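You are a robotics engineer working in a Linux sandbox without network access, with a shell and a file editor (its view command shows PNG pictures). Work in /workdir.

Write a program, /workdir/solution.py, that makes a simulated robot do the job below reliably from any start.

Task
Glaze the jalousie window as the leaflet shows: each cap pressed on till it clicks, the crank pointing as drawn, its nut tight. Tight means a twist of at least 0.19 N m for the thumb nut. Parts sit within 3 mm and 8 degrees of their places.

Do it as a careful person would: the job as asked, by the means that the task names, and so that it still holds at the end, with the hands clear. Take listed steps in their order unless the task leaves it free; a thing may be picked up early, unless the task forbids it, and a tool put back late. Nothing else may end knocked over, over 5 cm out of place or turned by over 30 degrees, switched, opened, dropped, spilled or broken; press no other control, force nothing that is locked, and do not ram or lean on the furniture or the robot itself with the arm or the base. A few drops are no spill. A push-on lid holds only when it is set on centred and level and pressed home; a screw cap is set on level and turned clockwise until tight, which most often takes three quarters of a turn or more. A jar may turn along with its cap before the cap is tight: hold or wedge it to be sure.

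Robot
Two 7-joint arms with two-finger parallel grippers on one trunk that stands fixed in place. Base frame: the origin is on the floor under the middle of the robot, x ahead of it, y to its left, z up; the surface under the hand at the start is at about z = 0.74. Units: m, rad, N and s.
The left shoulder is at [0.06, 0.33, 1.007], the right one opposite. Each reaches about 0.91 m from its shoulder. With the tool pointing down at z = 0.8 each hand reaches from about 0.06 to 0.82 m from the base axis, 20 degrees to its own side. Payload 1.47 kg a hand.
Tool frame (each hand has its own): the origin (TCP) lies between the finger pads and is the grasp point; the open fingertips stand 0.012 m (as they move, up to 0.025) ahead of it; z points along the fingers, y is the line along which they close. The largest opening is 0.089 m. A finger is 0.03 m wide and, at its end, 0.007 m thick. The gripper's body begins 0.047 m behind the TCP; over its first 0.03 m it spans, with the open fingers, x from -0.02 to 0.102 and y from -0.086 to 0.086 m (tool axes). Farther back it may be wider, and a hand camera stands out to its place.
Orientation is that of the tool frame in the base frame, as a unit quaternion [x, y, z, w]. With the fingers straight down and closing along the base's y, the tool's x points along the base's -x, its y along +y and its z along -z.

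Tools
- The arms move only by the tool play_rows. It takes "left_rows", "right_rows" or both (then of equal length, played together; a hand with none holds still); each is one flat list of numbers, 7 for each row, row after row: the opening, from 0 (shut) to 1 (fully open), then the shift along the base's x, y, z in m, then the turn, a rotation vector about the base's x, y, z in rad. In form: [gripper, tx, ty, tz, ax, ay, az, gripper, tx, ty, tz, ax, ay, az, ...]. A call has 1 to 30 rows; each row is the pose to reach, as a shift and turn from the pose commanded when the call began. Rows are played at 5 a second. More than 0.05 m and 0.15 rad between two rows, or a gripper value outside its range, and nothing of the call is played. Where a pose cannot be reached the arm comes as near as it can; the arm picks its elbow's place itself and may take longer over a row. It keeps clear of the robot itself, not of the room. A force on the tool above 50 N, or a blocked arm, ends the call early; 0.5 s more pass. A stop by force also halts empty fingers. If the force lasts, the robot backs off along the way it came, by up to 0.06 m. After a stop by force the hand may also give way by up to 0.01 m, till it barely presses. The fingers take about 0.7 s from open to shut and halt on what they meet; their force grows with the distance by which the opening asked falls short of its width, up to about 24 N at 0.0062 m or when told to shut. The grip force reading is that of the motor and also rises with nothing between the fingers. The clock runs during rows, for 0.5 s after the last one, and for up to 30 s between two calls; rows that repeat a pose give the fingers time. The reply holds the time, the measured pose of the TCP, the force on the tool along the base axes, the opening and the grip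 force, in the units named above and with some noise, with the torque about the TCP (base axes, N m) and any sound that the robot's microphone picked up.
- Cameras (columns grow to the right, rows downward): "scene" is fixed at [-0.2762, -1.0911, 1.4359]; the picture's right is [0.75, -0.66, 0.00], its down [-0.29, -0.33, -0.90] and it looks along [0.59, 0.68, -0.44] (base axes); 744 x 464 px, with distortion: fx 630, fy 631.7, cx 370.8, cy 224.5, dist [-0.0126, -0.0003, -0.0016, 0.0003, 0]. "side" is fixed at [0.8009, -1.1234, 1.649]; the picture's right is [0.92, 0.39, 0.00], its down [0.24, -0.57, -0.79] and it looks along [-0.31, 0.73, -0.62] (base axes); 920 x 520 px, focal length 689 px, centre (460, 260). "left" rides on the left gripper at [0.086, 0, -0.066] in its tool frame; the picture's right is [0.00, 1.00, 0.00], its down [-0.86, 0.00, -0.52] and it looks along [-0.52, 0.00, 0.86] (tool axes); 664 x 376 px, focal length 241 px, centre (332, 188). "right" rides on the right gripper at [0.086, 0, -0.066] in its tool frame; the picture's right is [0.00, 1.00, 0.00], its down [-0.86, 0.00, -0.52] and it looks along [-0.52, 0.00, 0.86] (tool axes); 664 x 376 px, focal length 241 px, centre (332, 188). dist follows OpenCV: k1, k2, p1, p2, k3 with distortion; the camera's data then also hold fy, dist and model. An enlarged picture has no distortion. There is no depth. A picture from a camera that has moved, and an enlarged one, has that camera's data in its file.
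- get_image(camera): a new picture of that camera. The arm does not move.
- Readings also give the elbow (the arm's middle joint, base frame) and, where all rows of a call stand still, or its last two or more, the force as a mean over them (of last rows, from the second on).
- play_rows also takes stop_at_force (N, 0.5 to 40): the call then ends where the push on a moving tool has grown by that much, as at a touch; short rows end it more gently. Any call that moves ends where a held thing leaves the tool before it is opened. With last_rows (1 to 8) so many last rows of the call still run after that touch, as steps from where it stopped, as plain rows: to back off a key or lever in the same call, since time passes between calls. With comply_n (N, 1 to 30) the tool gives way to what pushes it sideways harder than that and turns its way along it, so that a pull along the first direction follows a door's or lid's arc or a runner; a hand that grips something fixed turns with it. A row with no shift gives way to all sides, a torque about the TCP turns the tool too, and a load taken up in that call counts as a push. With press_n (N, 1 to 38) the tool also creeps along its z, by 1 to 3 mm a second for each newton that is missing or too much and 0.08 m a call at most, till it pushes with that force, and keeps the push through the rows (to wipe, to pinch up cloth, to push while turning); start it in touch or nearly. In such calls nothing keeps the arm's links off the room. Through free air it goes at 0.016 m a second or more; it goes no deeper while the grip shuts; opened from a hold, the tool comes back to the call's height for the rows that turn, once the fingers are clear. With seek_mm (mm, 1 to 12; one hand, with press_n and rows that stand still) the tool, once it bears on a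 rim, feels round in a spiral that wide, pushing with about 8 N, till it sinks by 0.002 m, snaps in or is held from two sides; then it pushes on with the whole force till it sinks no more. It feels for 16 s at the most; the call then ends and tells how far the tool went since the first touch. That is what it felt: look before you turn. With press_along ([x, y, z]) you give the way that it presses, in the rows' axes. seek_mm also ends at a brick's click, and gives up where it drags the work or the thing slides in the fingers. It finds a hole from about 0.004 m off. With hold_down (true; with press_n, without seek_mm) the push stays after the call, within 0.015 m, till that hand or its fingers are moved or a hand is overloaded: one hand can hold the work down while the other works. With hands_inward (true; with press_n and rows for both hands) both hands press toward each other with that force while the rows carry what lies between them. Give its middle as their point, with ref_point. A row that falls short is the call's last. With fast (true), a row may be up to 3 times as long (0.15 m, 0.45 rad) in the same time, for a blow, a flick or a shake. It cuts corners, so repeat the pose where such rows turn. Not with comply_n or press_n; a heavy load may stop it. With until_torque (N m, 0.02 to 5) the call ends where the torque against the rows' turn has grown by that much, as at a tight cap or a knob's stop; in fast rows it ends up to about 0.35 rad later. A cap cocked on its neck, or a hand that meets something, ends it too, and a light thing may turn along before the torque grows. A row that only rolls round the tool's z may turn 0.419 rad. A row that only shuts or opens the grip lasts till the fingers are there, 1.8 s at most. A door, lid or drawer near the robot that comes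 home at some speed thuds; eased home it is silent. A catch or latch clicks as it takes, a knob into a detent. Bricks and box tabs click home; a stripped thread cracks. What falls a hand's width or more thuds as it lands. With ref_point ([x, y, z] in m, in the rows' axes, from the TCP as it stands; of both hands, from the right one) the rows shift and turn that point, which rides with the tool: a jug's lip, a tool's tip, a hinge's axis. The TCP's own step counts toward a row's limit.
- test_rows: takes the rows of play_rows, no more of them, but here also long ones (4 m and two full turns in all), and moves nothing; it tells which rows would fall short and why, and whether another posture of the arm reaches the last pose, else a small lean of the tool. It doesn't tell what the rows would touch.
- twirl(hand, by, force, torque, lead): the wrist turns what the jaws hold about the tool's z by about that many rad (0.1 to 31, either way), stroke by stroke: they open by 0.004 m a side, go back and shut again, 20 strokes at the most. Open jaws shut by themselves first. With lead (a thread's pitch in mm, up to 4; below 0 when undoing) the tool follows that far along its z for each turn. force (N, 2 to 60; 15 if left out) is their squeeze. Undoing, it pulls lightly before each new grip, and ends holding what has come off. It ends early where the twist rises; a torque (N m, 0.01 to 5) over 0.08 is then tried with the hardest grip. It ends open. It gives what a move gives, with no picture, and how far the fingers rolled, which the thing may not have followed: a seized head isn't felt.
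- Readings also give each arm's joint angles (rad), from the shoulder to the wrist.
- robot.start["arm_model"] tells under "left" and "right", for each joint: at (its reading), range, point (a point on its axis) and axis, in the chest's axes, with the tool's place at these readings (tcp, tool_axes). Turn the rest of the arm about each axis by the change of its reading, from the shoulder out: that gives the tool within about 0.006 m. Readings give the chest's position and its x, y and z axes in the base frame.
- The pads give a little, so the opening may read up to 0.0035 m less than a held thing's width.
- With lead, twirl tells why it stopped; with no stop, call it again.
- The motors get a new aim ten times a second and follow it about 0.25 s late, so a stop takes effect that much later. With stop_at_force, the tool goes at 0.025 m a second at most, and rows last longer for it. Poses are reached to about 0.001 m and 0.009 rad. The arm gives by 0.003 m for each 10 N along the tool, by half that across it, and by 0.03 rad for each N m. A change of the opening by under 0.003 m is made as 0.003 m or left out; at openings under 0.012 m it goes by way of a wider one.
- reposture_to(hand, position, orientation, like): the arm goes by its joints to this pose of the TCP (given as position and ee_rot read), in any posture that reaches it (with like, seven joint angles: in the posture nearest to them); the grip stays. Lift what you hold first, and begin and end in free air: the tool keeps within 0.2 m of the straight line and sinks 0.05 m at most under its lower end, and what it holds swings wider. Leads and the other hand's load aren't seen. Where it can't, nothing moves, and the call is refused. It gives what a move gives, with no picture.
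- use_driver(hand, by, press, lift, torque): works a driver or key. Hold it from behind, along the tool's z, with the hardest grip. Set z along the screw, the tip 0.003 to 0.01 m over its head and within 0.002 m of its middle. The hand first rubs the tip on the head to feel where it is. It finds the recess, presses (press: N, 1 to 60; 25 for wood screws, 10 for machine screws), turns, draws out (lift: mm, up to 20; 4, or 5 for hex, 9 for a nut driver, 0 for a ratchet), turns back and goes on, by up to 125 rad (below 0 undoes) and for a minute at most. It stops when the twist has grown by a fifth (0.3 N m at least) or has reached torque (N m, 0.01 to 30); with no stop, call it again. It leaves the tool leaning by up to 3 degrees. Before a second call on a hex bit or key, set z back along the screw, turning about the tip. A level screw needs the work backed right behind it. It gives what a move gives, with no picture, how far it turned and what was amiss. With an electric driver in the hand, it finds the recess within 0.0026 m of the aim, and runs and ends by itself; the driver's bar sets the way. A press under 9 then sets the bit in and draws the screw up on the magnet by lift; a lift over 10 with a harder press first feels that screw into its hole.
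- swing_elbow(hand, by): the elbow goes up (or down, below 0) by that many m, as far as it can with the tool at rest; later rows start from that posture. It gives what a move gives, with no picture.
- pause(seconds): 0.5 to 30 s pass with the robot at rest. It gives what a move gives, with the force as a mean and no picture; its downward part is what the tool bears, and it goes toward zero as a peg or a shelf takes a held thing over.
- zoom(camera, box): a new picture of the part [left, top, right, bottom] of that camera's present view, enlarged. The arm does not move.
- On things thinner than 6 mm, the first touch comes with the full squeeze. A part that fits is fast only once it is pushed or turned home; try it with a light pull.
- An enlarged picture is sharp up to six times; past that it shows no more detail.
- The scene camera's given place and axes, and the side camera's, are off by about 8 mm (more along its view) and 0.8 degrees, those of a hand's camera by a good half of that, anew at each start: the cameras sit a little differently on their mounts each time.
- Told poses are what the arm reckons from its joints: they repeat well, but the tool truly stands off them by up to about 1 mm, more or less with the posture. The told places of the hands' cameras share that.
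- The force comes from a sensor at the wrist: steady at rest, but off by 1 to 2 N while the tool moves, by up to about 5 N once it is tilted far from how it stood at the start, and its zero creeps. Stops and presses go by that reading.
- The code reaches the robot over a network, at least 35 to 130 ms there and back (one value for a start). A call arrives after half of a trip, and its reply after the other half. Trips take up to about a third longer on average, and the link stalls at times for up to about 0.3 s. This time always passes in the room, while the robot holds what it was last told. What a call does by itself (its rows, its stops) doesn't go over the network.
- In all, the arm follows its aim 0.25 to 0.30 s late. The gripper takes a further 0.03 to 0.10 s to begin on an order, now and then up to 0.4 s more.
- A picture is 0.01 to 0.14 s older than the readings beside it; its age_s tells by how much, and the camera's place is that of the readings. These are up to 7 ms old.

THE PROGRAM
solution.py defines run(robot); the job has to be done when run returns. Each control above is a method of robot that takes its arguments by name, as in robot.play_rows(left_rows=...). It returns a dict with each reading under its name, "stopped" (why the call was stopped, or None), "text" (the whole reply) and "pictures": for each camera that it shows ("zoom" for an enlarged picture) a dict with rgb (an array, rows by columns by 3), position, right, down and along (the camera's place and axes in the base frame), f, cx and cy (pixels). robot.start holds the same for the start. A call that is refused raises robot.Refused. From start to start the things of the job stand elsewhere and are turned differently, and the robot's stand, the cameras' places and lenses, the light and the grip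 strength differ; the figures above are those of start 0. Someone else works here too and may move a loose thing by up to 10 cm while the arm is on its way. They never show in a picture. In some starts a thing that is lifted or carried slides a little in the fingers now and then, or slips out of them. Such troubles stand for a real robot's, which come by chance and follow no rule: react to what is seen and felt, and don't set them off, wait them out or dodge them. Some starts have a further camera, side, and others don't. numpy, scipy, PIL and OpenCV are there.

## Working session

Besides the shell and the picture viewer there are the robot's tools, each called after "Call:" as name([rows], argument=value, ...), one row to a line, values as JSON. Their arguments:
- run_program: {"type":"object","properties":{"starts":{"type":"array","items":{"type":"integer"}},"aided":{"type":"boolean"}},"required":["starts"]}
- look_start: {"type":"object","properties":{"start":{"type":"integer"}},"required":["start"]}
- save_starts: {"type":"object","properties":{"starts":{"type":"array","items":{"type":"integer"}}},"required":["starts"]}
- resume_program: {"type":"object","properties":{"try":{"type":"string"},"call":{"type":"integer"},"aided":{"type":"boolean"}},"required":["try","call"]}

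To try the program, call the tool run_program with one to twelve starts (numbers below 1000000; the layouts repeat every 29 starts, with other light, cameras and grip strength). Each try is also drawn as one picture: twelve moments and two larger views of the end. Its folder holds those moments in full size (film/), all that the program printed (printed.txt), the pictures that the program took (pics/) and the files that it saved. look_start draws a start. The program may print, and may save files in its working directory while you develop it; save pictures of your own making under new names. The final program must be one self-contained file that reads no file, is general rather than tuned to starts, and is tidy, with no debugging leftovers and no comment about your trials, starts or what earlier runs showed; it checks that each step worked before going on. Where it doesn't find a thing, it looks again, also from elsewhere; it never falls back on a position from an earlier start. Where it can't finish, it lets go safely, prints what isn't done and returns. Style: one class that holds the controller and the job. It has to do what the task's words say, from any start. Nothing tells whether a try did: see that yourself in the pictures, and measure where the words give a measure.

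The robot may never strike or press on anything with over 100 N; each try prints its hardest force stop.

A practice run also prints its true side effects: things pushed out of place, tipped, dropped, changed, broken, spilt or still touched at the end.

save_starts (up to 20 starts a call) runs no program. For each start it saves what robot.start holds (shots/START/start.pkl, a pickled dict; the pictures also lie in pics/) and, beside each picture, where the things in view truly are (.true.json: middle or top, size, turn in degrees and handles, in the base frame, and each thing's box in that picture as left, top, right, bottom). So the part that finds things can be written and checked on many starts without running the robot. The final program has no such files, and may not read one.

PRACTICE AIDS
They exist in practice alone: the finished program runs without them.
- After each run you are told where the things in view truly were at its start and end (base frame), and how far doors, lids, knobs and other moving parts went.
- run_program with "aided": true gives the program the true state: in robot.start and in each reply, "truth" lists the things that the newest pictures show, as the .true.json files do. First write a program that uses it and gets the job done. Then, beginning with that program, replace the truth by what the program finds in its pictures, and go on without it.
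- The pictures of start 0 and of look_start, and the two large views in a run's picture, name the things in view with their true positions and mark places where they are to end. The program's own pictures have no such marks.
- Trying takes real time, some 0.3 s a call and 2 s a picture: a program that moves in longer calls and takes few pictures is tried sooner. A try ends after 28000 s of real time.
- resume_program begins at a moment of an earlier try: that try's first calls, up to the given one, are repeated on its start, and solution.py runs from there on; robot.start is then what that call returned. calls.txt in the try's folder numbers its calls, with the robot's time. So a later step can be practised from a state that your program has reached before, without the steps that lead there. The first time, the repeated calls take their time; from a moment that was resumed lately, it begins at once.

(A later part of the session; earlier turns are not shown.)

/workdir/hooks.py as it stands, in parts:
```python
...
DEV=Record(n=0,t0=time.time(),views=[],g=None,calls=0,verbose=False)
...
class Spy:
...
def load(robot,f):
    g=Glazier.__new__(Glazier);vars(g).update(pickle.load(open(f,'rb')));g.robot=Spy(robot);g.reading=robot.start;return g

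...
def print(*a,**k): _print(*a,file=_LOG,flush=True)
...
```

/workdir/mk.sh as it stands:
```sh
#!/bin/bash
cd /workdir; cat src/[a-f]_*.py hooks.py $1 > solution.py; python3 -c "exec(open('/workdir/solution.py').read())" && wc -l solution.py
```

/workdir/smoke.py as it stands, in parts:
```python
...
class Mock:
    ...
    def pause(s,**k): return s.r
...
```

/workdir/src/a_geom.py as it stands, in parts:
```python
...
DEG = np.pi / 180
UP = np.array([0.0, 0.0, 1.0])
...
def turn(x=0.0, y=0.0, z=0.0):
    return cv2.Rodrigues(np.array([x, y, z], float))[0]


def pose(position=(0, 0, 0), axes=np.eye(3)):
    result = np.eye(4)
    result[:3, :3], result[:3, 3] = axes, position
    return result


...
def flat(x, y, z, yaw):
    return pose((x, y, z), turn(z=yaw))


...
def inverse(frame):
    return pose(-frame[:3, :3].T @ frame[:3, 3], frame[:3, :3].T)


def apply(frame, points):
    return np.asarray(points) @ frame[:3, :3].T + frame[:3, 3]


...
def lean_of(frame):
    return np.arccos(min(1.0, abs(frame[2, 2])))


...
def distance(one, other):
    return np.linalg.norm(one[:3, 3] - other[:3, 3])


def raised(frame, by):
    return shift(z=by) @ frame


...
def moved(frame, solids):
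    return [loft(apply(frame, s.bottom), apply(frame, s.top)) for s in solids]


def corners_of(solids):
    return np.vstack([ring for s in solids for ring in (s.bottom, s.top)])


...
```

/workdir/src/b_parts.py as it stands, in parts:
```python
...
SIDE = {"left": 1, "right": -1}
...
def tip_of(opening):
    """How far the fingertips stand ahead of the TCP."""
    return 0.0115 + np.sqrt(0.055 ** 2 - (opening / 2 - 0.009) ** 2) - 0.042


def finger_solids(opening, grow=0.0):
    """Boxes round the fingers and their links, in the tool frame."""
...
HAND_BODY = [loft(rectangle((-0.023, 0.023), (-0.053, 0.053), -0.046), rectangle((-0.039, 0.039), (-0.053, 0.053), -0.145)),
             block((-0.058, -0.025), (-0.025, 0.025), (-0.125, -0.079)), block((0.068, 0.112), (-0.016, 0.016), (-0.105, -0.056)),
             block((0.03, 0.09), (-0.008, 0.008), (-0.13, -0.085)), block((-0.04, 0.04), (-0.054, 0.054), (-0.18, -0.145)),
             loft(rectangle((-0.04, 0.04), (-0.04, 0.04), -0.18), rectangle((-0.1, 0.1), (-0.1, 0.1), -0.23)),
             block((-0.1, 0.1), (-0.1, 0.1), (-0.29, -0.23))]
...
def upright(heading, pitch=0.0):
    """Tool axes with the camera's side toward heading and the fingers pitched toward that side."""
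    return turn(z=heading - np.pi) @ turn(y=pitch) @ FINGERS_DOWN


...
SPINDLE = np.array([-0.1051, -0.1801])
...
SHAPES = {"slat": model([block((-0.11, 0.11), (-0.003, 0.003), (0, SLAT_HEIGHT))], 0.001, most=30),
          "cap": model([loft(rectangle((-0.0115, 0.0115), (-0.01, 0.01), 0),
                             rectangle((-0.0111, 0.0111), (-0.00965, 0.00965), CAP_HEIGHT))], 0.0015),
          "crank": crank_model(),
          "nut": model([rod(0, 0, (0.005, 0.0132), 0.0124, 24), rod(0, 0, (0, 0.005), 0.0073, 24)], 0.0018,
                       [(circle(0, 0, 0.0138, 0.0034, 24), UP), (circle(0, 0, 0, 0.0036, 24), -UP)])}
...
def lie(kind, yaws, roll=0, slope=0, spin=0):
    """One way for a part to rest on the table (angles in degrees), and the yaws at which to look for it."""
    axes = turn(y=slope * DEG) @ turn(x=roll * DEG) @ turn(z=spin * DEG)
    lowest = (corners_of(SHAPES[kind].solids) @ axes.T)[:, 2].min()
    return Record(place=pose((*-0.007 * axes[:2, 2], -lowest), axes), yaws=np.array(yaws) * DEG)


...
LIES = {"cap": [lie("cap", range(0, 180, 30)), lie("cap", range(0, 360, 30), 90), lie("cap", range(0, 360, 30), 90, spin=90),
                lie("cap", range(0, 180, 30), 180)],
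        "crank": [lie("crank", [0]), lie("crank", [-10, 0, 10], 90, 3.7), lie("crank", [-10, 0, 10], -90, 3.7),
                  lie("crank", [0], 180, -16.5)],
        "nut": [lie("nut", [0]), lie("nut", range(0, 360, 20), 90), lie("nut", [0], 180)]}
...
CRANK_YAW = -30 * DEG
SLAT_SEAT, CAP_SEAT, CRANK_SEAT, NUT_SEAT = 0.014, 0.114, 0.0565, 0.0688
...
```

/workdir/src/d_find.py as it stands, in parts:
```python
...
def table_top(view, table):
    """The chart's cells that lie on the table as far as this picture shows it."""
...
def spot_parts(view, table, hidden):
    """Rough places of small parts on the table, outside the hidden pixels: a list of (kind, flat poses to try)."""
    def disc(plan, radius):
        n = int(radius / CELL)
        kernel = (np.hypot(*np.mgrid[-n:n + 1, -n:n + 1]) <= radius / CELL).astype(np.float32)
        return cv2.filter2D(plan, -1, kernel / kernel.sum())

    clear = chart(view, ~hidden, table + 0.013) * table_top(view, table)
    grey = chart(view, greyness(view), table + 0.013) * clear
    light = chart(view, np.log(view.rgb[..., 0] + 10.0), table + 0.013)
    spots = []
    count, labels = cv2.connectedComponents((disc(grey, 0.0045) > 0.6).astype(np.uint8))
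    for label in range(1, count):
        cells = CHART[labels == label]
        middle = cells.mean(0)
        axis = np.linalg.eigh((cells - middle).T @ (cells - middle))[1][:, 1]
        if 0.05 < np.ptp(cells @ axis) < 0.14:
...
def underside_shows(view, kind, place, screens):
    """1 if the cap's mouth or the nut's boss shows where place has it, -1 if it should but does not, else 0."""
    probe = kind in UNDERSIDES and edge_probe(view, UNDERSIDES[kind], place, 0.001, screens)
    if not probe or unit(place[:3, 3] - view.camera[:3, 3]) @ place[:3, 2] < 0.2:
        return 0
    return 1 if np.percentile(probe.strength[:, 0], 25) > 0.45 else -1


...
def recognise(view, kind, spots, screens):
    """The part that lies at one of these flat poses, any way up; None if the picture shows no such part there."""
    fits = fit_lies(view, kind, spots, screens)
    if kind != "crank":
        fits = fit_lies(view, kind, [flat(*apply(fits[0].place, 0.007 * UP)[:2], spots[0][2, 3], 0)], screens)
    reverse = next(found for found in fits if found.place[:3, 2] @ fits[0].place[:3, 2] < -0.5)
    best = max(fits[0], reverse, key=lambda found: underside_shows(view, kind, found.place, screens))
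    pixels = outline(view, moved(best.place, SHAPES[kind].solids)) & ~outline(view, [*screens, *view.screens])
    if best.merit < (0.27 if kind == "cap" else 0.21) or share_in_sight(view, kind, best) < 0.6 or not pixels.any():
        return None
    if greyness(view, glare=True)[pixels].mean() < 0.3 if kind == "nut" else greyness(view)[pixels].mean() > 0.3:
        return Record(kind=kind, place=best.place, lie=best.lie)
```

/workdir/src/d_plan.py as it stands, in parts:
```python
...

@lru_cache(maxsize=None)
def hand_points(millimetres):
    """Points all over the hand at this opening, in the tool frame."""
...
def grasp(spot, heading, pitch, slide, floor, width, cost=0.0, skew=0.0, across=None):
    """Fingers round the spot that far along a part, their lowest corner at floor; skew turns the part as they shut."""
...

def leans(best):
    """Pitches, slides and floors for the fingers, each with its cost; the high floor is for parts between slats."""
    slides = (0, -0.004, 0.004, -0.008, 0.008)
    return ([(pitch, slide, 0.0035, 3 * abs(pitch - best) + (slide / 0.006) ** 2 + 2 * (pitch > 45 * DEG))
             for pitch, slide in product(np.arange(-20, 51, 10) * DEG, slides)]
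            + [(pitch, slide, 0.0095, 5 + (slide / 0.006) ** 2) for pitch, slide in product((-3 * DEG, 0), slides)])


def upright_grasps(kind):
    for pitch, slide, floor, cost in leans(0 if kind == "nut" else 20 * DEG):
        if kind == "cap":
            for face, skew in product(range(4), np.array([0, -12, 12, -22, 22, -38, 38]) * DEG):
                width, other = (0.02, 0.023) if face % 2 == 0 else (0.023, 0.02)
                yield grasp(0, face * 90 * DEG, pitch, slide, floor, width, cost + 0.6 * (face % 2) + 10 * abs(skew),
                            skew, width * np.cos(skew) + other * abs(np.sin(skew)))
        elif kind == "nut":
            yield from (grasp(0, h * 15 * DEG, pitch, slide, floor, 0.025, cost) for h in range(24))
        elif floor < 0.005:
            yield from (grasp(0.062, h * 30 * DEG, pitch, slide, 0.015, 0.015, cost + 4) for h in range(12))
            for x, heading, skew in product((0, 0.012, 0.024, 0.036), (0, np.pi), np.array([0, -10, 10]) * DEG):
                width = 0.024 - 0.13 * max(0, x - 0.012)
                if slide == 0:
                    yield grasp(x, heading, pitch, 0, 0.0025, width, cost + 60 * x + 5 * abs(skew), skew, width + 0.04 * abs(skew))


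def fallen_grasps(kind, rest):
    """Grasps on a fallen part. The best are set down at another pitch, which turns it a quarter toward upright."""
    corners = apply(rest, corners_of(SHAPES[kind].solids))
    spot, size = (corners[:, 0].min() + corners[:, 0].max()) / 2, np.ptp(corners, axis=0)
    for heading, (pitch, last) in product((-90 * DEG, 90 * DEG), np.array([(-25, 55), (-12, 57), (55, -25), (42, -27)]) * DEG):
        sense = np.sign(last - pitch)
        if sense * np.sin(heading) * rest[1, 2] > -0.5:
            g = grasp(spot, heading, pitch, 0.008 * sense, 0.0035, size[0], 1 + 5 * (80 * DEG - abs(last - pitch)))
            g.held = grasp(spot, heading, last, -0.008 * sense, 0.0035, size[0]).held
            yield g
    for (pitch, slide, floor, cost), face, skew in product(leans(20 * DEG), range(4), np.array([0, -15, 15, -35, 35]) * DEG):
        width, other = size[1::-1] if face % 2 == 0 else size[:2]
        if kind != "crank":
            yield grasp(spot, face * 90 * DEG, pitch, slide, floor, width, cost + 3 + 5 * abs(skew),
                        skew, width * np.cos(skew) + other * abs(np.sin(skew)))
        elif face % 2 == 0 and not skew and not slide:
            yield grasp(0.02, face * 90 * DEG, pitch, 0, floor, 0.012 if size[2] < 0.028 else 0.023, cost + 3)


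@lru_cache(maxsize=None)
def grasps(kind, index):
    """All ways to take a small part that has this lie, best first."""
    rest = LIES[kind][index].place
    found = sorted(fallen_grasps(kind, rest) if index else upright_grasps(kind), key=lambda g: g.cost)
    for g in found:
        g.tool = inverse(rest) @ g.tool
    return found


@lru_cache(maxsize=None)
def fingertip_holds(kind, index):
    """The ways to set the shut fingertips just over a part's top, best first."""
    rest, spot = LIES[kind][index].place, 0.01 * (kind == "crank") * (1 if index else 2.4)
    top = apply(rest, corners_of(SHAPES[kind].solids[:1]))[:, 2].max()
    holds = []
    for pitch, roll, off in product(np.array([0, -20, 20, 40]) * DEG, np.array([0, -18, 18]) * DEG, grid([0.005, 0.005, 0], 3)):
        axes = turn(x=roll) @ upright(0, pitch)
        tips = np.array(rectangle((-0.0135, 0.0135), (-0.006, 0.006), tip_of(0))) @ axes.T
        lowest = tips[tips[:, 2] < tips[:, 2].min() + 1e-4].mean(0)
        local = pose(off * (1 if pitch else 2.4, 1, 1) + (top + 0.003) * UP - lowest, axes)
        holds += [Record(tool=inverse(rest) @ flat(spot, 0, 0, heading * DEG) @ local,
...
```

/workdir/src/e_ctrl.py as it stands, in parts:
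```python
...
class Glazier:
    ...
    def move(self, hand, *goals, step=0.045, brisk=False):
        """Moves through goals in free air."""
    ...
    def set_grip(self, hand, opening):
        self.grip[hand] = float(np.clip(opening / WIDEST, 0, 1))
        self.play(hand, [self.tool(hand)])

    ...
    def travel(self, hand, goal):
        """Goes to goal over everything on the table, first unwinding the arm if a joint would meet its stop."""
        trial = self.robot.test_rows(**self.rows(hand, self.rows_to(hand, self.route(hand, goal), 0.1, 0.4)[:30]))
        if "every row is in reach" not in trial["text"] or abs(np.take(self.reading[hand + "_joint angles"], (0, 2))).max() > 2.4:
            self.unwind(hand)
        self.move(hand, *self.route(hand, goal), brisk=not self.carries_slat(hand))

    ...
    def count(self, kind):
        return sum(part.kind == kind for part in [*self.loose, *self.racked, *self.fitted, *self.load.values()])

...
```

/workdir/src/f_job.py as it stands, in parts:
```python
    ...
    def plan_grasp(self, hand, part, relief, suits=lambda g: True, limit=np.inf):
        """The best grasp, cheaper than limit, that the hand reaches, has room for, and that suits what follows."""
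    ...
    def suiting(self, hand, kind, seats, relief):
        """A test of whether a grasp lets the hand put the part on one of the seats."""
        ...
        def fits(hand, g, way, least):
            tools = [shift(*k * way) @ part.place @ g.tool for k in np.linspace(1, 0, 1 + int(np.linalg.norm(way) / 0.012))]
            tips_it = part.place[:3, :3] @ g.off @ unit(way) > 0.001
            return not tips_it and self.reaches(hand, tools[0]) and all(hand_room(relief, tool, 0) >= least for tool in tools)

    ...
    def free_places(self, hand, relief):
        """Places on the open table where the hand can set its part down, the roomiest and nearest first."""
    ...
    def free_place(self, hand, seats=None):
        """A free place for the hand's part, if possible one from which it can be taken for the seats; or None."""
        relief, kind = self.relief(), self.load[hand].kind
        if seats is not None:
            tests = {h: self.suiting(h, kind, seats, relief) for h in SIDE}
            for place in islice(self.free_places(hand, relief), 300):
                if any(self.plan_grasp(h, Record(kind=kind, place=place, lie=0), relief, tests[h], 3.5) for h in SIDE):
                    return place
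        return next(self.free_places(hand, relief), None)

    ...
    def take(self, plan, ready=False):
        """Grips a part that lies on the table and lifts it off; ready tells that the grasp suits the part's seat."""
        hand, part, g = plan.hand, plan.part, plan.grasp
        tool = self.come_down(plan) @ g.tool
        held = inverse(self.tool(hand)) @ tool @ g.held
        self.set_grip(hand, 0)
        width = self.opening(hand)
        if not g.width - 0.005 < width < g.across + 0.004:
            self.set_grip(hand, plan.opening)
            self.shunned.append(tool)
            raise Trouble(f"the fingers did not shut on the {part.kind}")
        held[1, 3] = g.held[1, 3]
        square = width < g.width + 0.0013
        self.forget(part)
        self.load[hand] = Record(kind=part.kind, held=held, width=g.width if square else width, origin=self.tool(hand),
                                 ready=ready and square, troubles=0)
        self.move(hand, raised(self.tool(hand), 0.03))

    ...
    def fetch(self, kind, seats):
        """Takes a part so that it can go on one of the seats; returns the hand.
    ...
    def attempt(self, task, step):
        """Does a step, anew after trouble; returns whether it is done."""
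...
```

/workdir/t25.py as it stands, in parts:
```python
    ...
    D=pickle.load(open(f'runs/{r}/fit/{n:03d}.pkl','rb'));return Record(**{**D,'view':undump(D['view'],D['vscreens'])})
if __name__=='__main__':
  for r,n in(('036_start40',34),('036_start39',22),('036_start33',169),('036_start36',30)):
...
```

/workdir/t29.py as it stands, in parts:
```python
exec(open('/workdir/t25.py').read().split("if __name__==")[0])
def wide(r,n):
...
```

View /workdir/v/a.png

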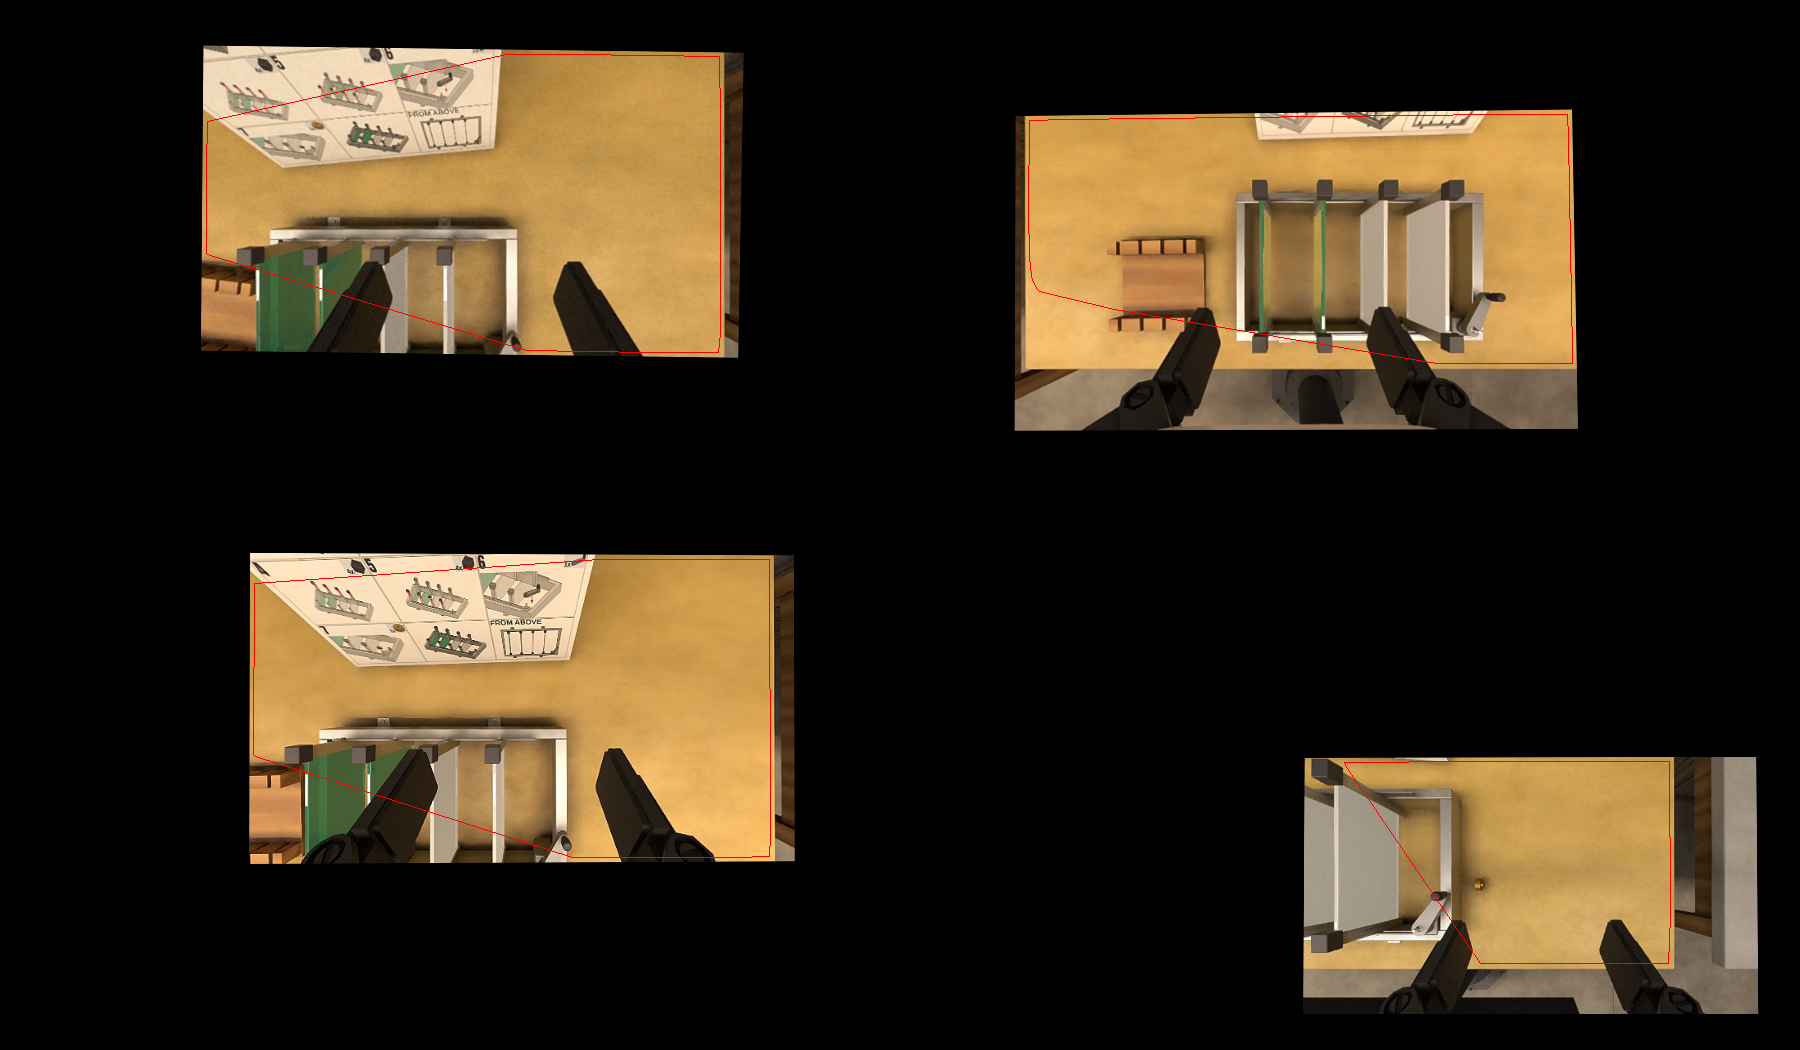

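```bash
cd /workdir; python3 - <<'E'
import re
def sub(f,a,b):
    s=open(f).read();assert s.count(a)==1,(f,a,s.count(a));open(f,'w').write(s.replace(a,b))
sub('src/b_parts.py','''[lie("crank", [0]), lie("crank", [-10, 0, 10], 90, 3.7), lie("crank", [-10, 0, 10], -90, 3.7),
                  lie("crank", [0], 180, -16.5)],''','''[lie("crank", [0]), lie("crank", [-18, -9, 0], -90, 3.7), lie("crank", [0, 9, 18], 90, 3.7),
                  lie("crank", [-6, 0], -150, -13.7), lie("crank", [0, 6], 150, -13.7), lie("crank", [0], 180, -16.5)],''')
sub('src/d_find.py','* table_top(view, table)\n    grey','* table_top(view, table + 0.013)\n    grey')
sub('src/d_find.py','''    reverse = next(found for found in fits if found.place[:3, 2] @ fits[0].place[:3, 2] < -0.5)
    best = max(fits[0], reverse, key=lambda found: underside_shows(view, kind, found.place, screens))
''','''    reverse = [found for found in fits if found.place[:3, 2] @ fits[0].place[:3, 2] < -0.5 and found.merit > 0.6 * fits[0].merit]
    best = max(fits[:1] + reverse[:1], key=lambda found: underside_shows(view, kind, found.place, screens))
''')
s=open('src/d_plan.py').read()
a=s.index('def fallen_grasps');b=s.index('@lru_cache(maxsize=None)\ndef fingertip_holds')
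s=s[:a]+'''def fallen_grasps(kind, rest):
    """Grasps by which a fallen part is only moved."""
    size = np.ptp(apply(rest, corners_of(SHAPES[kind].solids)), axis=0)
    for (pitch, slide, floor, cost), face, skew in product(leans(20 * DEG), range(4), np.array([0, -15, 15, -35, 35]) * DEG):
        width, other = size[1::-1] if face % 2 == 0 else size[:2]
        if kind != "crank":
            yield grasp(0, face * 90 * DEG, pitch, slide, floor, width, cost + 3 + 5 * abs(skew),
                        skew, width * np.cos(skew) + other * abs(np.sin(skew)))
        elif face % 2 == 0 and not skew and not slide:
            width, across = (0.012, 0.012) if lean_of(rest) > 1 else (0.022, 0.026)
            yield grasp(0.012, face * 90 * DEG, pitch, 0, floor, width, cost + 3, across=across)


def turning_grasps(kind, rest):
    """Grasps on a fallen part, each with an angle by which the hand can roll it about its length before letting go."""
    if kind == "crank" and lean_of(rest) < 1:
        for heading, pitch, angle in product((0, np.pi), np.array([0, 15, 30]) * DEG, (-42 * DEG, 42 * DEG)):
            yield grasp(0.012, heading, pitch, 0, 0.0025, 0.022, 1 + pitch, across=0.026), angle
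        return
    handle = apply(rest, (0.062, 0, 0.027) if kind == "crank" else (0, 0, 0.009))
    handle[2] = max(handle[2], 0.007)
    width = 0.015 if kind == "crank" else np.ptp(apply(rest, SHAPES[kind].points)[:, 0])
    for sense, (pitch, last) in product((-1, 1), np.array([(55, -25), (48, -22), (-25, 55), (-14, 56)]) * DEG):
        g = grasp(0, sense * 90 * DEG, pitch, 0, 0, width, 1 + 0.5 * (pitch < 0) + 5 * (80 * DEG - abs(last - pitch)))
        from_corner = min(0.015, (handle[2] - 0.002 - 0.004 * np.cos(pitch)) / abs(np.sin(pitch)))
        g.tool[:3, 3] = handle - g.tool[:3, :3] @ (np.sign(pitch) * (from_corner - 0.015), 0, tip_of(width) - 0.004)
        if kind != "crank" or pitch > 0:
            yield g, sense * (last - pitch)


def righting_grasps(kind, rest):
    """The turning grasps that bring a fallen part toward upright, with the lie in which it then comes to rest."""
    for g, angle in turning_grasps(kind, rest):
        rolled, quarter = pose(axes=turn(x=angle)), turn(x=np.sign(angle) * 90 * DEG) @ rest[:3, :3]
        if quarter[2, 2] > rest[2, 2] + 0.5:
            lowest = min(apply(rolled @ rest, SHAPES[kind].points)[:, 2].min(),
                         apply(rolled @ g.tool, hand_points(round(1000 * g.across) + 8))[:, 2].min() - 0.002)
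            g.held = inverse(raised(rolled @ g.tool, -lowest))
            g.lie, g.rest = max(((index, flat(0, 0, 0, yaw) @ other.place) for (index, other), yaw
                                 in product(enumerate(LIES[kind]), (0, np.pi))),
                                key=lambda lie: (lie[1][:3, :3] * quarter).sum(0) @ (0.01, 0, 1))
            yield g


@lru_cache(maxsize=None)
def grasps(kind, index):
    """All ways to take a small part that has this lie, best first, each with the lie in which it sets the part down."""
    rest = LIES[kind][index].place
    found = [Record(**vars(g), lie=index, rest=rest) for g in (fallen_grasps(kind, rest) if index else upright_grasps(kind))]
    found += righting_grasps(kind, rest) if index else []
    for g in found:
        g.tool = inverse(rest) @ g.tool
    return sorted(found, key=lambda g: g.cost)


'''+s[b:]
open('src/d_plan.py','w').write(s)
sub('src/f_job.py','''        """A free place for the hand's part, if possible one from which it can be taken for the seats; or None."""
        relief, kind = self.relief(), self.load[hand].kind
        if seats is not None:
            tests = {h: self.suiting(h, kind, seats, relief) for h in SIDE}
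            for place in islice(self.free_places(hand, relief), 300):
                if any(self.plan_grasp(h, Record(kind=kind, place=place, lie=0), relief, tests[h], 3.5) for h in SIDE):
                    return place
''','''        """A free place for the hand's part, if possible one where it can be righted or taken for the seats; or None."""
        relief, kind, g = self.relief(), self.load[hand].kind, self.load[hand].grasp
        if seats is not None:
            tests = {h: (lambda then: then.lie != g.lie) if g.lie else self.suiting(h, kind, seats, relief) for h in SIDE}
            for place in islice(self.free_places(hand, relief), 300):
                there = Record(kind=kind, place=place @ g.rest, lie=g.lie)
                if any(self.plan_grasp(h, there, relief, tests[h], 2.9 if g.lie else 3.5) for h in SIDE):
                    return place
''')
sub('src/f_job.py','''                                 ready=ready and square, troubles=0)''','''                                 grasp=g, ready=ready and square, troubles=0)''')
E
cat > t30.py <<'E'
exec(open('/workdir/t25.py').read().split("if __name__==")[0])
import matplotlib
E
cat > t30.py <<'E'
exec(open('/workdir/t25.py').read().split("if __name__==")[0])
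ims=[]
def draw(im,solids,col,ax):
    for s in solids:
        c=corners_of([s]);p=np.c_[130+2600*(c[:,ax]-(.03 if ax==0 else 0)),200-2600*c[:,2]]
        cv2.polylines(im,[cv2.convexHull(np.round(p).astype('int32'))],True,col,1)
for kind in LIES:
    for i,L in enumerate(LIES[kind]):
        if not i: continue
        G=[g for g in grasps(kind,i) if g.lie!=i]
        print(kind,i,[(round(g.cost,1),round(g.pitch/DEG),g.lie,round(g.width*1e3,1)) for g in G])
        for g in G[:1]+[x for x in G if x.pitch<0][:1]:
            im=np.full((220,520,3),255,'uint8');T=L.place@g.tool
            for k,(tool,part) in enumerate(((T,L.place),(inverse(g.held),inverse(g.held)@inverse(T)@L.place))):
                sub=im[:,260*k:260*k+260].copy();cv2.line(sub,(0,200),(260,200),(0,0,0))
                draw(sub,moved(part,SHAPES[kind].solids),(0,0,255),1);draw(sub,moved(tool,finger_solids(g.width)+HAND_BODY),(255,0,0),1)
                if k: draw(sub,moved(g.rest,SHAPES[kind].solids),(0,200,0),1)
                im[:,260*k:260*k+260]=sub
            cv2.putText(im,f'{kind} {i}->{g.lie} p{g.pitch/DEG:.0f}',(2,214),0,.5,(0,0,0));ims.append(im)
while len(ims)%3: ims.append(ims[0]*0)
cv2.imwrite('v/a.png',np.vstack([np.hstack(ims[i:i+3]) for i in range(0,len(ims),3)]))
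E
rm -f v/a.png; python3 t30.py
```

```text
cap 1 [(np.float64(1.0), 55, 0, np.float64(23.0)), (np.float64(1.5), -25, 0, np.float64(23.0)), (np.float64(1.9), 48, 0, np.float64(23.0)), (np.float64(2.4), -14, 0, np.float64(23.0))]
cap 2 [(np.float64(1.0), 55, 0, np.float64(20.0)), (np.float64(1.5), -25, 0, np.float64(20.0)), (np.float64(1.9), 48, 0, np.float64(20.0)), (np.float64(2.4), -14, 0, np.float64(20.0))]
cap 3 [(np.float64(1.0), 55, 2, np.float64(23.0)), (np.float64(1.0), 55, 1, np.float64(23.0)), (np.float64(1.5), -25, 1, np.float64(23.0)), (np.float64(1.5), -25, 2, np.float64(23.0)), (np.float64(1.9), 48, 2, np.float64(23.0)), (np.float64(1.9), 48, 1, np.float64(23.0)), (np.float64(2.4), -14, 1, np.float64(23.0)), (np.float64(2.4), -14, 2, np.float64(23.0))]
crank 1 [(np.float64(1.0), 55, 0, 15.0), (np.float64(1.9), 48, 0, 15.0)]
crank 2 [(np.float64(1.0), 55, 0, 15.0), (np.float64(1.9), 48, 0, 15.0)]
crank 3 [(np.float64(1.0), 0, 1, 22.0), (np.float64(1.0), 0, 1, 22.0), (np.float64(1.3), 15, 1, 22.0), (np.float64(1.3), 15, 1, 22.0), (np.float64(1.5), 30, 1, 22.0), (np.float64(1.5), 30, 1, 22.0)]
crank 4 [(np.float64(1.0), 0, 2, 22.0), (np.float64(1.0), 0, 2, 22.0), (np.float64(1.3), 15, 2, 22.0), (np.float64(1.3), 15, 2, 22.0), (np.float64(1.5), 30, 2, 22.0), (np.float64(1.5), 30, 2, 22.0)]
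crank 5 [(np.float64(1.0), 0, 2, 22.0), (np.float64(1.0), 0, 1, 22.0), (np.float64(1.0), 0, 2, 22.0), (np.float64(1.0), 0, 1, 22.0), (np.float64(1.3), 15, 2, 22.0), (np.float64(1.3), 15, 1, 22.0), (np.float64(1.3), 15, 2, 22.0), (np.float64(1.3), 15, 1, 22.0), (np.float64(1.5), 30, 2, 22.0), (np.float64(1.5), 30, 1, 22.0), (np.float64(1.5), 30, 2, 22.0), (np.float64(1.5), 30, 1, 22.0)]
nut 1 [(np.float64(1.0), 55, 0, np.float64(24.8)), (np.float64(1.5), -25, 0, np.float64(24.8)), (np.float64(1.9), 48, 0, np.float64(24.8)), (np.float64(2.4), -14, 0, np.float64(24.8))]
nut 2 [(np.float64(1.0), 55, 1, np.float64(24.8)), (np.float64(1.0), 55, 1, np.float64(24.8)), (np.float64(1.5), -25, 1, np.float64(24.8)), (np.float64(1.5), -25, 1, np.float64(24.8)), (np.float64(1.9), 48, 1, np.float64(24.8)), (np.float64(1.9), 48, 1, np.float64(24.8)), (np.float64(2.4), -14, 1, np.float64(24.8)), (np.float64(2.4), -14, 1, np.float64(24.8))]
```

View /workdir/v/a.png

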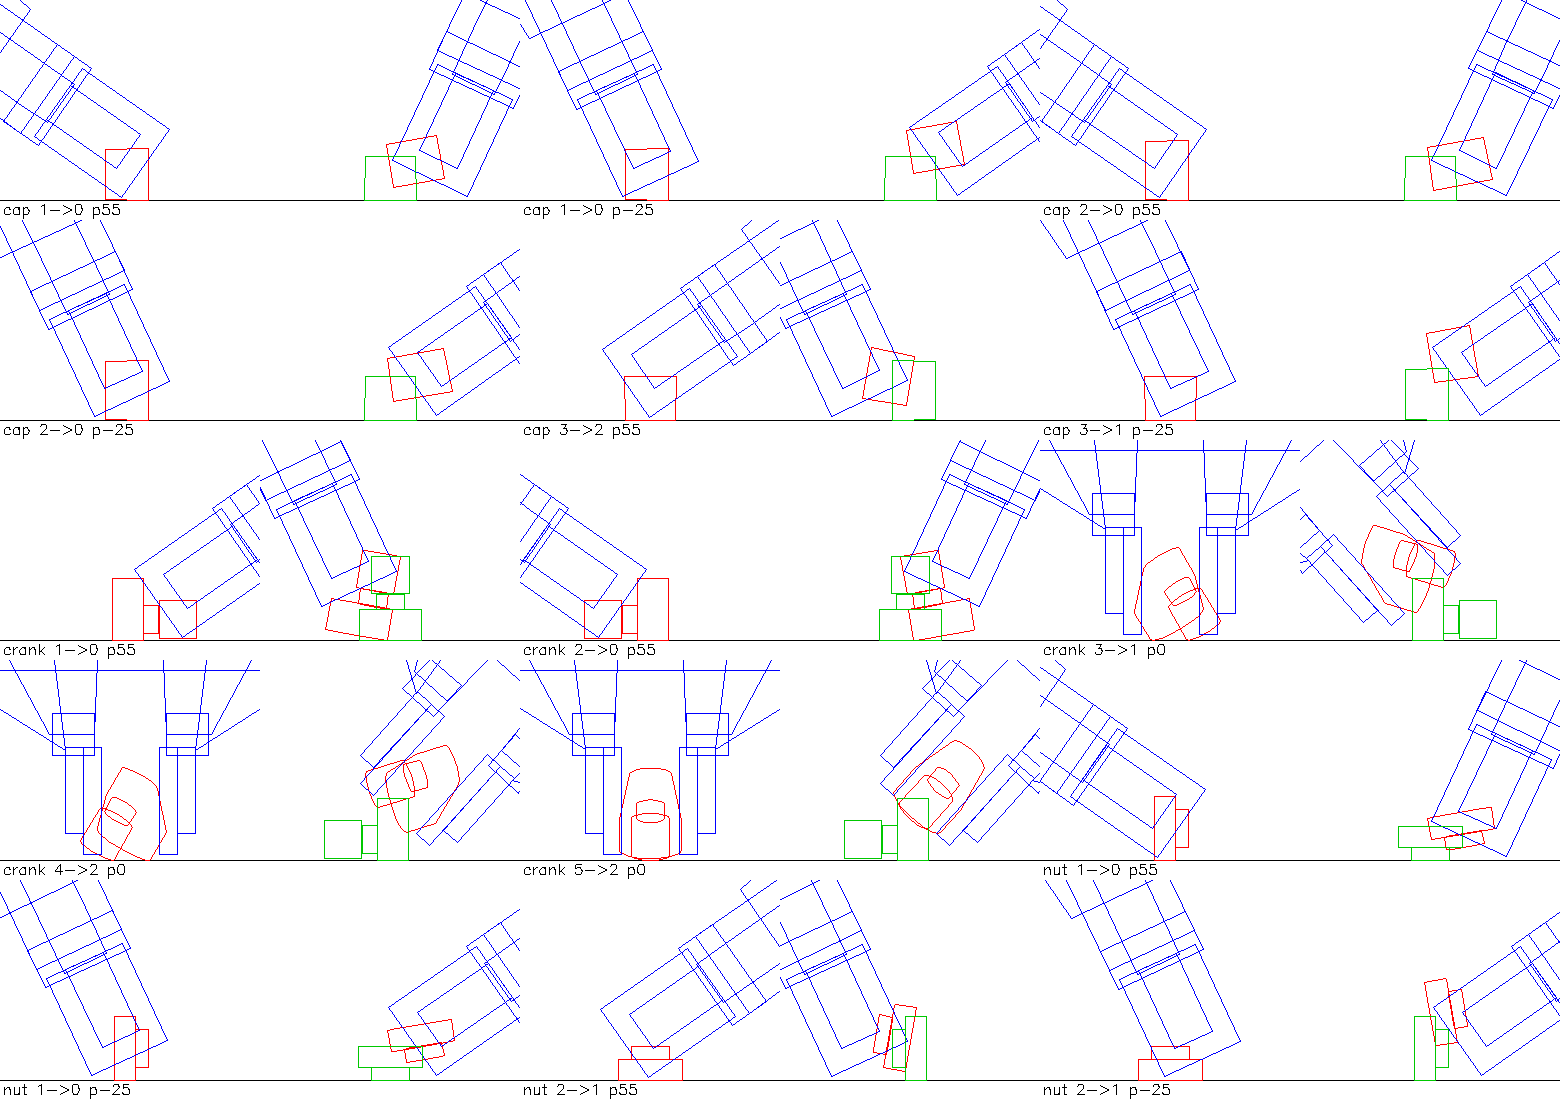

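```bash
cd /workdir; python3 - <<'E'
def sub(f,a,b):
    s=open(f).read();assert s.count(a)==1,(f,a,s.count(a));open(f,'w').write(s.replace(a,b))
sub('src/d_plan.py','def leans(best):','def leans(kind):')
sub('src/d_plan.py','    slides = (0, -0.004, 0.004, -0.008, 0.008)\n','    slides, best = (0, -0.004, 0.004, -0.008, 0.008), 0 if kind == "nut" else 20 * DEG\n')
sub('src/d_plan.py','leans(0 if kind == "nut" else 20 * DEG)','leans(kind)')
sub('src/d_plan.py','leans(20 * DEG)','leans(kind)')
E
cat > e13.py <<'E'
import random
_rec=recognise
def recognise(v,kind,spots,scr):
    r=_rec(v,kind,spots,scr)
    T=[t for t in (DEV.last.get('truth') or []) if any(w in t['name'] for w in('cap','crank','nut')) and np.hypot(*(np.array(t['centre'][:2])-spots[0][:2,3]))<(.06 if kind=='crank' else .02) and kind in t['name']]
    for t in T[:1]: print('      TRUE',DEV.n,t['name'],t['centre'],'yaw',t['yaw'],'tilt',t['tilt'])
    return r
class Spy2(Spy):
    def __getattr__(s,n):
        f=Spy.__getattr__(s,n)
        def call(**k):
            o=f(**k)
            if n in('zoom','get_image'): DEV.last=o
            return o
        return call
@guarded
def run(robot):
    r=random.Random(str(robot.start['right_joint angles']));g=Glazier(Spy2(robot));g.attempt('clear',g.clear_frame)
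    S={'crank':[g.frame@flat(*SPINDLE,CRANK_SEAT,CRANK_YAW)],'nut':[g.frame@flat(*SPINDLE,NUT_SEAT,k*30*DEG) for k in range(12)]}
    for i,kind in enumerate(['crank','nut']*6):
        t0=g.reading['t']
        if not g.attempt(f'fetch {kind}',lambda:g.fetch(kind,S[kind])): print('FAILED',kind);continue
        hand,=g.load;print('GOT',kind,'in',round(g.reading['t']-t0),'s')
        part=g.load[hand]
        # tumble it over the open table
        spots=[g.frame@flat(x,y,0,0) for x in(0,.04,.08,.12) for y in(-.34,-.37,-.4,-.43)]
        p=max(spots,key=lambda p:min([distance(p,q.place) for q in g.loose]+[.08])+r.random()*.01)
        axes=turn(z=r.uniform(-.8,.8))@turn(x=r.choice([-1,1])*r.uniform(.5,1.1))@upright(0,r.uniform(0,.9))
        try:
            g.travel(hand,pose(p[:3,3]+(r.uniform(.1,.17) if kind=='crank' else r.uniform(.08,.1))*UP,axes))
        except Exception as e: print('tumble',e)
        g.load.clear();g.set_grip(hand,.06);g.move(hand,raised(g.tool(hand),.1));g.last_seen.append(p[:3,3]);g.reading=g.robot.pause(seconds=2)
        g.loose=[];print('TUMBLED',kind)
E
./mk.sh e13.py
```

```text
1898 solution.py
```

Call:
run_program(starts=[1,4,7,10], aided=true)

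```text
start 1: the program ran to its end; ended at 6708 s after 4859 calls; force stops 0; side effects: none; picture: runs/041_start1/film.png
truly, at the start (base frame, m): green slat middle [0.559, 0.49, 0.798], turned -113.0 degrees; green slat middle [0.527, 0.417, 0.798], turned -113.0 degrees; frosted slat middle [0.575, 0.527, 0.798], turned -113.0 degrees; frosted slat middle [0.543, 0.454, 0.798], turned -113.0 degrees; window crank middle [0.465, 0.207, 0.757], turned 173.0 degrees; clip cap middle [0.413, -0.024, 0.748], turned 153.0 degrees; clip cap middle [0.662, -0.294, 0.748], turned -124.0 degrees; clip cap middle [0.506, 0.081, 0.748], turned 70.0 degrees; clip cap middle [0.31, -0.155, 0.748], turned 55.0 degrees; clip cap middle [0.442, -0.219, 0.748], turned 173.0 degrees; clip cap middle [0.586, -0.181, 0.748], turned -4.0 degrees; clip cap middle [0.569, -0.002, 0.748], turned -89.0 degrees; clip cap middle [0.684, -0.249, 0.748], turned 158.0 degrees; thumb nut middle [0.302, -0.234, 0.747], turned -103.0 degrees; slat holder middle [0.551, 0.472, 0.76], turned -113.0 degrees; leaflet middle [0.794, 0.127, 0.873], turned -88.0 degrees
truly, at the end (base frame, m): green slat middle [0.559, 0.49, 0.798], turned -113.0 degrees; green slat middle [0.527, 0.417, 0.798], turned -113.0 degrees; frosted slat middle [0.575, 0.527, 0.798], turned -113.0 degrees; frosted slat middle [0.543, 0.454, 0.798], turned -113.0 degrees; window crank middle [0.461, -0.16, 0.75], turned 120.0 degrees; clip cap middle [0.382, -0.175, 0.748], turned 120.0 degrees; clip cap middle [0.662, -0.294, 0.748], turned -124.0 degrees; clip cap middle [0.522, -0.115, 0.748], turned 180.0 degrees; clip cap middle [0.31, -0.155, 0.748], turned 55.0 degrees; clip cap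 middle [0.442, -0.219, 0.748], turned 173.0 degrees; clip cap middle [0.638, -0.118, 0.748], turned -70.0 degrees; clip cap middle [0.381, -0.114, 0.748], turned 0.0 degrees; clip cap middle [0.684, -0.249, 0.748], turned 158.0 degrees; thumb nut middle [0.457, -0.163, 0.752], turned 102.0 degrees; slat holder middle [0.551, 0.472, 0.76], turned -113.0 degrees
real 7667

start 4: the program ran to its end; ended at 4690 s after 3164 calls; force stops 0; side effects: none; picture: runs/041_start4/film.png
truly, at the start (base frame, m): green slat middle [0.66, 0.47, 0.798], turned -93.0 degrees; green slat middle [0.656, 0.39, 0.798], turned -93.0 degrees; frosted slat middle [0.661, 0.51, 0.798], turned -93.0 degrees; frosted slat middle [0.658, 0.43, 0.798], turned -93.0 degrees; window crank middle [0.611, 0.045, 0.757], turned 28.0 degrees; clip cap middle [0.508, -0.305, 0.748], turned 171.0 degrees; clip cap middle [0.463, -0.381, 0.748], turned 136.0 degrees; clip cap middle [0.606, -0.18, 0.748], turned -83.0 degrees; clip cap middle [0.552, -0.081, 0.748], turned -101.0 degrees; clip cap middle [0.558, -0.239, 0.748], turned 145.0 degrees; clip cap middle [0.482, -0.172, 0.748], turned 81.0 degrees; clip cap middle [0.677, -0.358, 0.748], turned 73.0 degrees; clip cap middle [0.567, -0.468, 0.748], turned 87.0 degrees; thumb nut middle [0.666, -0.079, 0.747], turned 85.0 degrees
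truly, at the end (base frame, m): green slat middle [0.66, 0.47, 0.798], turned -93.0 degrees; green slat middle [0.656, 0.39, 0.798], turned -93.0 degrees; frosted slat middle [0.661, 0.51, 0.798], turned -93.0 degrees; frosted slat middle [0.658, 0.43, 0.798], turned -93.0 degrees; window crank middle [0.648, -0.206, 0.75], turned -90.0 degrees; clip cap middle [0.508, -0.305, 0.748], turned 171.0 degrees; clip cap middle [0.463, -0.381, 0.748], turned 136.0 degrees; clip cap middle [0.593, -0.159, 0.748], turned -93.0 degrees; clip cap middle [0.431, -0.167, 0.748], turned -90.0 degrees; clip cap middle [0.55, -0.245, 0.748], turned 169.0 degrees; clip cap middle [0.482, -0.172, 0.748], turned 81.0 degrees; clip cap middle [0.679, -0.38, 0.748], turned 120.0 degrees; clip cap middle [0.567, -0.468, 0.748], turned 87.0 degrees; thumb nut middle [0.638, -0.325, 0.747], turned -28.0 degrees; slat holder middle [0.659, 0.45, 0.76], turned -93.0 degrees
real 4739

start 7: the program ran to its end; ended at 2289 s after 1515 calls; force stops 0; side effects: none; picture: runs/041_start7/film.png
truly, at the start (base frame, m): green slat middle [0.402, 0.341, 0.798], turned -91.0 degrees; green slat middle [0.4, 0.261, 0.798], turned -91.0 degrees; frosted slat middle [0.402, 0.381, 0.798], turned -91.0 degrees; frosted slat middle [0.401, 0.301, 0.798], turned -91.0 degrees; window crank middle [0.657, -0.53, 0.757], turned 31.0 degrees; clip cap middle [0.443, 0.079, 0.748], turned 159.0 degrees; clip cap middle [0.671, -0.107, 0.748], turned -128.0 degrees; clip cap middle [0.45, -0.374, 0.748], turned 130.0 degrees; clip cap middle [0.595, -0.369, 0.748], turned -164.0 degrees; clip cap middle [0.615, -0.227, 0.748], turned 170.0 degrees; clip cap middle [0.528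, -0.519, 0.748], turned -109.0 degrees; clip cap middle [0.385, -0.253, 0.748], turned -15.0 degrees; clip cap middle [0.659, -0.3, 0.748], turned 102.0 degrees; thumb nut middle [0.463, -0.156, 0.747], turned 120.0 degrees; slat holder middle [0.401, 0.321, 0.76], turned -91.0 degrees
truly, at the end (base frame, m): green slat middle [0.402, 0.341, 0.798], turned -91.0 degrees; green slat middle [0.4, 0.261, 0.798], turned -91.0 degrees; frosted slat middle [0.402, 0.381, 0.798], turned -91.0 degrees; frosted slat middle [0.401, 0.301, 0.798], turned -91.0 degrees; window crank middle [0.581, -0.43, 0.75], turned 178.0 degrees; clip cap middle [0.41, -0.305, 0.748], turned 121.0 degrees; clip cap middle [0.45, -0.267, 0.748], turned -180.0 degrees; clip cap middle [0.449, -0.374, 0.748], turned 130.0 degrees; clip cap middle [0.639, -0.339, 0.748], turned -177.0 degrees; clip cap middle [0.615, -0.227, 0.748], turned 170.0 degrees; clip cap middle [0.579, -0.544, 0.748], turned -109.0 degrees; clip cap middle [0.385, -0.253, 0.748], turned -15.0 degrees; clip cap middle [0.661, -0.299, 0.748], turned 98.0 degrees; thumb nut middle [0.501, -0.446, 0.747], turned 43.0 degrees; slat holder middle [0.401, 0.321, 0.76], turned -91.0 degrees
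real 2429

start 10: the program ran to its end; ended at 1813 s after 1350 calls; force stops 0; side effects: none; picture: runs/041_start10/film.png
truly, at the start (base frame, m): green slat middle [0.602, 0.309, 0.798], turned -58.0 degrees; green slat middle [0.644, 0.241, 0.798], turned -58.0 degrees; frosted slat middle [0.581, 0.343, 0.798], turned -58.0 degrees; frosted slat middle [0.623, 0.275, 0.798], turned -58.0 degrees; window crank middle [0.459, -0.53, 0.757], turned -124.0 degrees; clip cap middle [0.564, -0.435, 0.748], turned -169.0 degrees; clip cap middle [0.569, -0.3, 0.748], turned -116.0 degrees; clip cap middle [0.633, -0.546, 0.748], turned 82.0 degrees; clip cap middle [0.703, -0.508, 0.748], turned 39.0 degrees; clip cap middle [0.416, -0.377, 0.748], turned 147.0 degrees; clip cap middle [0.584, 0.003, 0.748], turned -127.0 degrees; clip cap middle [0.712, -0.415, 0.748], turned 25.0 degrees; clip cap middle [0.522, -0.126, 0.748], turned 49.0 degrees; thumb nut middle [0.61, -0.368, 0.747], turned -72.0 degrees
truly, at the end (base frame, m): green slat middle [0.602, 0.309, 0.798], turned -58.0 degrees; green slat middle [0.644, 0.241, 0.798], turned -58.0 degrees; frosted slat middle [0.581, 0.343, 0.798], turned -58.0 degrees; frosted slat middle [0.623, 0.275, 0.798], turned -58.0 degrees; window crank middle [0.907, -0.635, 0.75], turned -55.0 degrees; clip cap middle [0.564, -0.435, 0.748], turned -169.0 degrees; clip cap middle [0.569, -0.3, 0.748], turned -116.0 degrees; clip cap middle [0.633, -0.546, 0.748], turned 82.0 degrees; clip cap middle [0.703, -0.508, 0.748], turned 39.0 degrees; clip cap middle [0.416, -0.377, 0.748], turned 147.0 degrees; clip cap middle [0.51, -0.315, 0.748], turned -180.0 degrees; clip cap middle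 [0.711, -0.412, 0.748], turned 30.0 degrees; clip cap middle [0.451, -0.314, 0.748], turned 0.0 degrees; thumb nut middle [0.643, -0.46, 0.747], turned -2.0 degrees
real 2256
```

```bash
cd /workdir; for d in runs/041_*; do echo "### $d"; grep -E '^[A-Za-z]' $d/log.txt | cut -c1-90 | uniq -c | awk '{$1=$1};1' | head -60 | tr '\n' ';' | cut -c1-2600; echo; done
```

```text
### runs/041_start1
1 GOT crank in 12 s;1 TUMBLED crank;1 GOT nut in 34 s;1 TUMBLED nut;1 GOT crank in 66 s;1 TUMBLED crank;1 GOT nut in 35 s;1 TUMBLED nut;4 fetch crank: a crank is no longer where it lay;4 fetch crank: the crank cannot be gripped the right way;1 FAILED crank;1 GOT nut in 9 s;1 TUMBLED nut;1 fetch crank: the fingers touched something on the way down to a crank;7 fetch crank: the crank cannot be gripped the right way;1 FAILED crank;1 fetch nut: a nut is no longer where it lay;1 GOT nut in 47 s;1 TUMBLED nut;1 fetch crank: the crank cannot be gripped the right way;1 fetch crank: a crank is no longer where it lay;6 fetch crank: the crank cannot be gripped the right way;1 FAILED crank;3 fetch nut: a nut is no longer where it lay;1 GOT nut in 187 s;1 TUMBLED nut;2 fetch crank: the fingers touched something on the way down to a crank;2 fetch crank: the crank cannot be gripped the right way;1 fetch crank: a crank is no longer where it lay;3 fetch crank: the crank cannot be gripped the right way;1 FAILED crank;1 GOT nut in 56 s;1 TUMBLED nut;

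### runs/041_start10
1 GOT crank in 11 s;1 TUMBLED crank;1 GOT nut in 37 s;1 TUMBLED nut;8 fetch crank: no part that is needed is in sight and in reach;1 FAILED crank;1 GOT nut in 12 s;1 TUMBLED nut;8 fetch crank: no part that is needed is in sight and in reach;1 FAILED crank;1 GOT nut in 12 s;1 TUMBLED nut;8 fetch crank: no part that is needed is in sight and in reach;1 FAILED crank;1 GOT nut in 12 s;1 TUMBLED nut;8 fetch crank: no part that is needed is in sight and in reach;1 FAILED crank;1 GOT nut in 12 s;1 TUMBLED nut;8 fetch crank: no part that is needed is in sight and in reach;1 FAILED crank;1 GOT nut in 120 s;1 TUMBLED nut;

### runs/041_start4
1 GOT crank in 12 s;1 TUMBLED crank;1 GOT nut in 38 s;1 TUMBLED nut;1 GOT crank in 36 s;1 TUMBLED crank;1 GOT nut in 70 s;1 TUMBLED nut;1 GOT crank in 41 s;1 TUMBLED crank;1 GOT nut in 98 s;1 TUMBLED nut;1 GOT crank in 85 s;1 TUMBLED crank;1 GOT nut in 132 s;1 TUMBLED nut;8 fetch crank: the crank cannot be gripped the right way;1 FAILED crank;1 GOT nut in 12 s;1 TUMBLED nut;3 fetch crank: the crank cannot be gripped the right way;1 fetch crank: a crank is no longer where it lay;4 fetch crank: the crank cannot be gripped the right way;1 FAILED crank;1 GOT nut in 12 s;1 TUMBLED nut;

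### runs/041_start7
1 clear: a nut is no longer where it lay;1 GOT crank in 16 s;1 TUMBLED crank;1 GOT nut in 48 s;1 TUMBLED nut;1 GOT crank in 43 s;1 tumble the crank slipped from the fingers;1 TUMBLED crank;1 GOT nut in 46 s;1 TUMBLED nut;1 GOT crank in 45 s;1 TUMBLED crank;1 GOT nut in 69 s;1 TUMBLED nut;1 fetch crank: the crank slipped from the fingers;1 fetch crank: the crank cannot be gripped the right way;1 fetch crank: a crank is no longer where it lay;1 fetch crank: the crank cannot be gripped the right way;2 fetch crank: the crank slipped from the fingers;1 GOT crank in 1135 s;1 TUMBLED crank;1 GOT nut in 146 s;1 TUMBLED nut;1 GOT crank in 69 s;1 TUMBLED crank;1 GOT nut in 105 s;1 TUMBLED nut;1 GOT crank in 88 s;1 TUMBLED crank;1 GOT nut in 137 s;1 TUMBLED nut;
```

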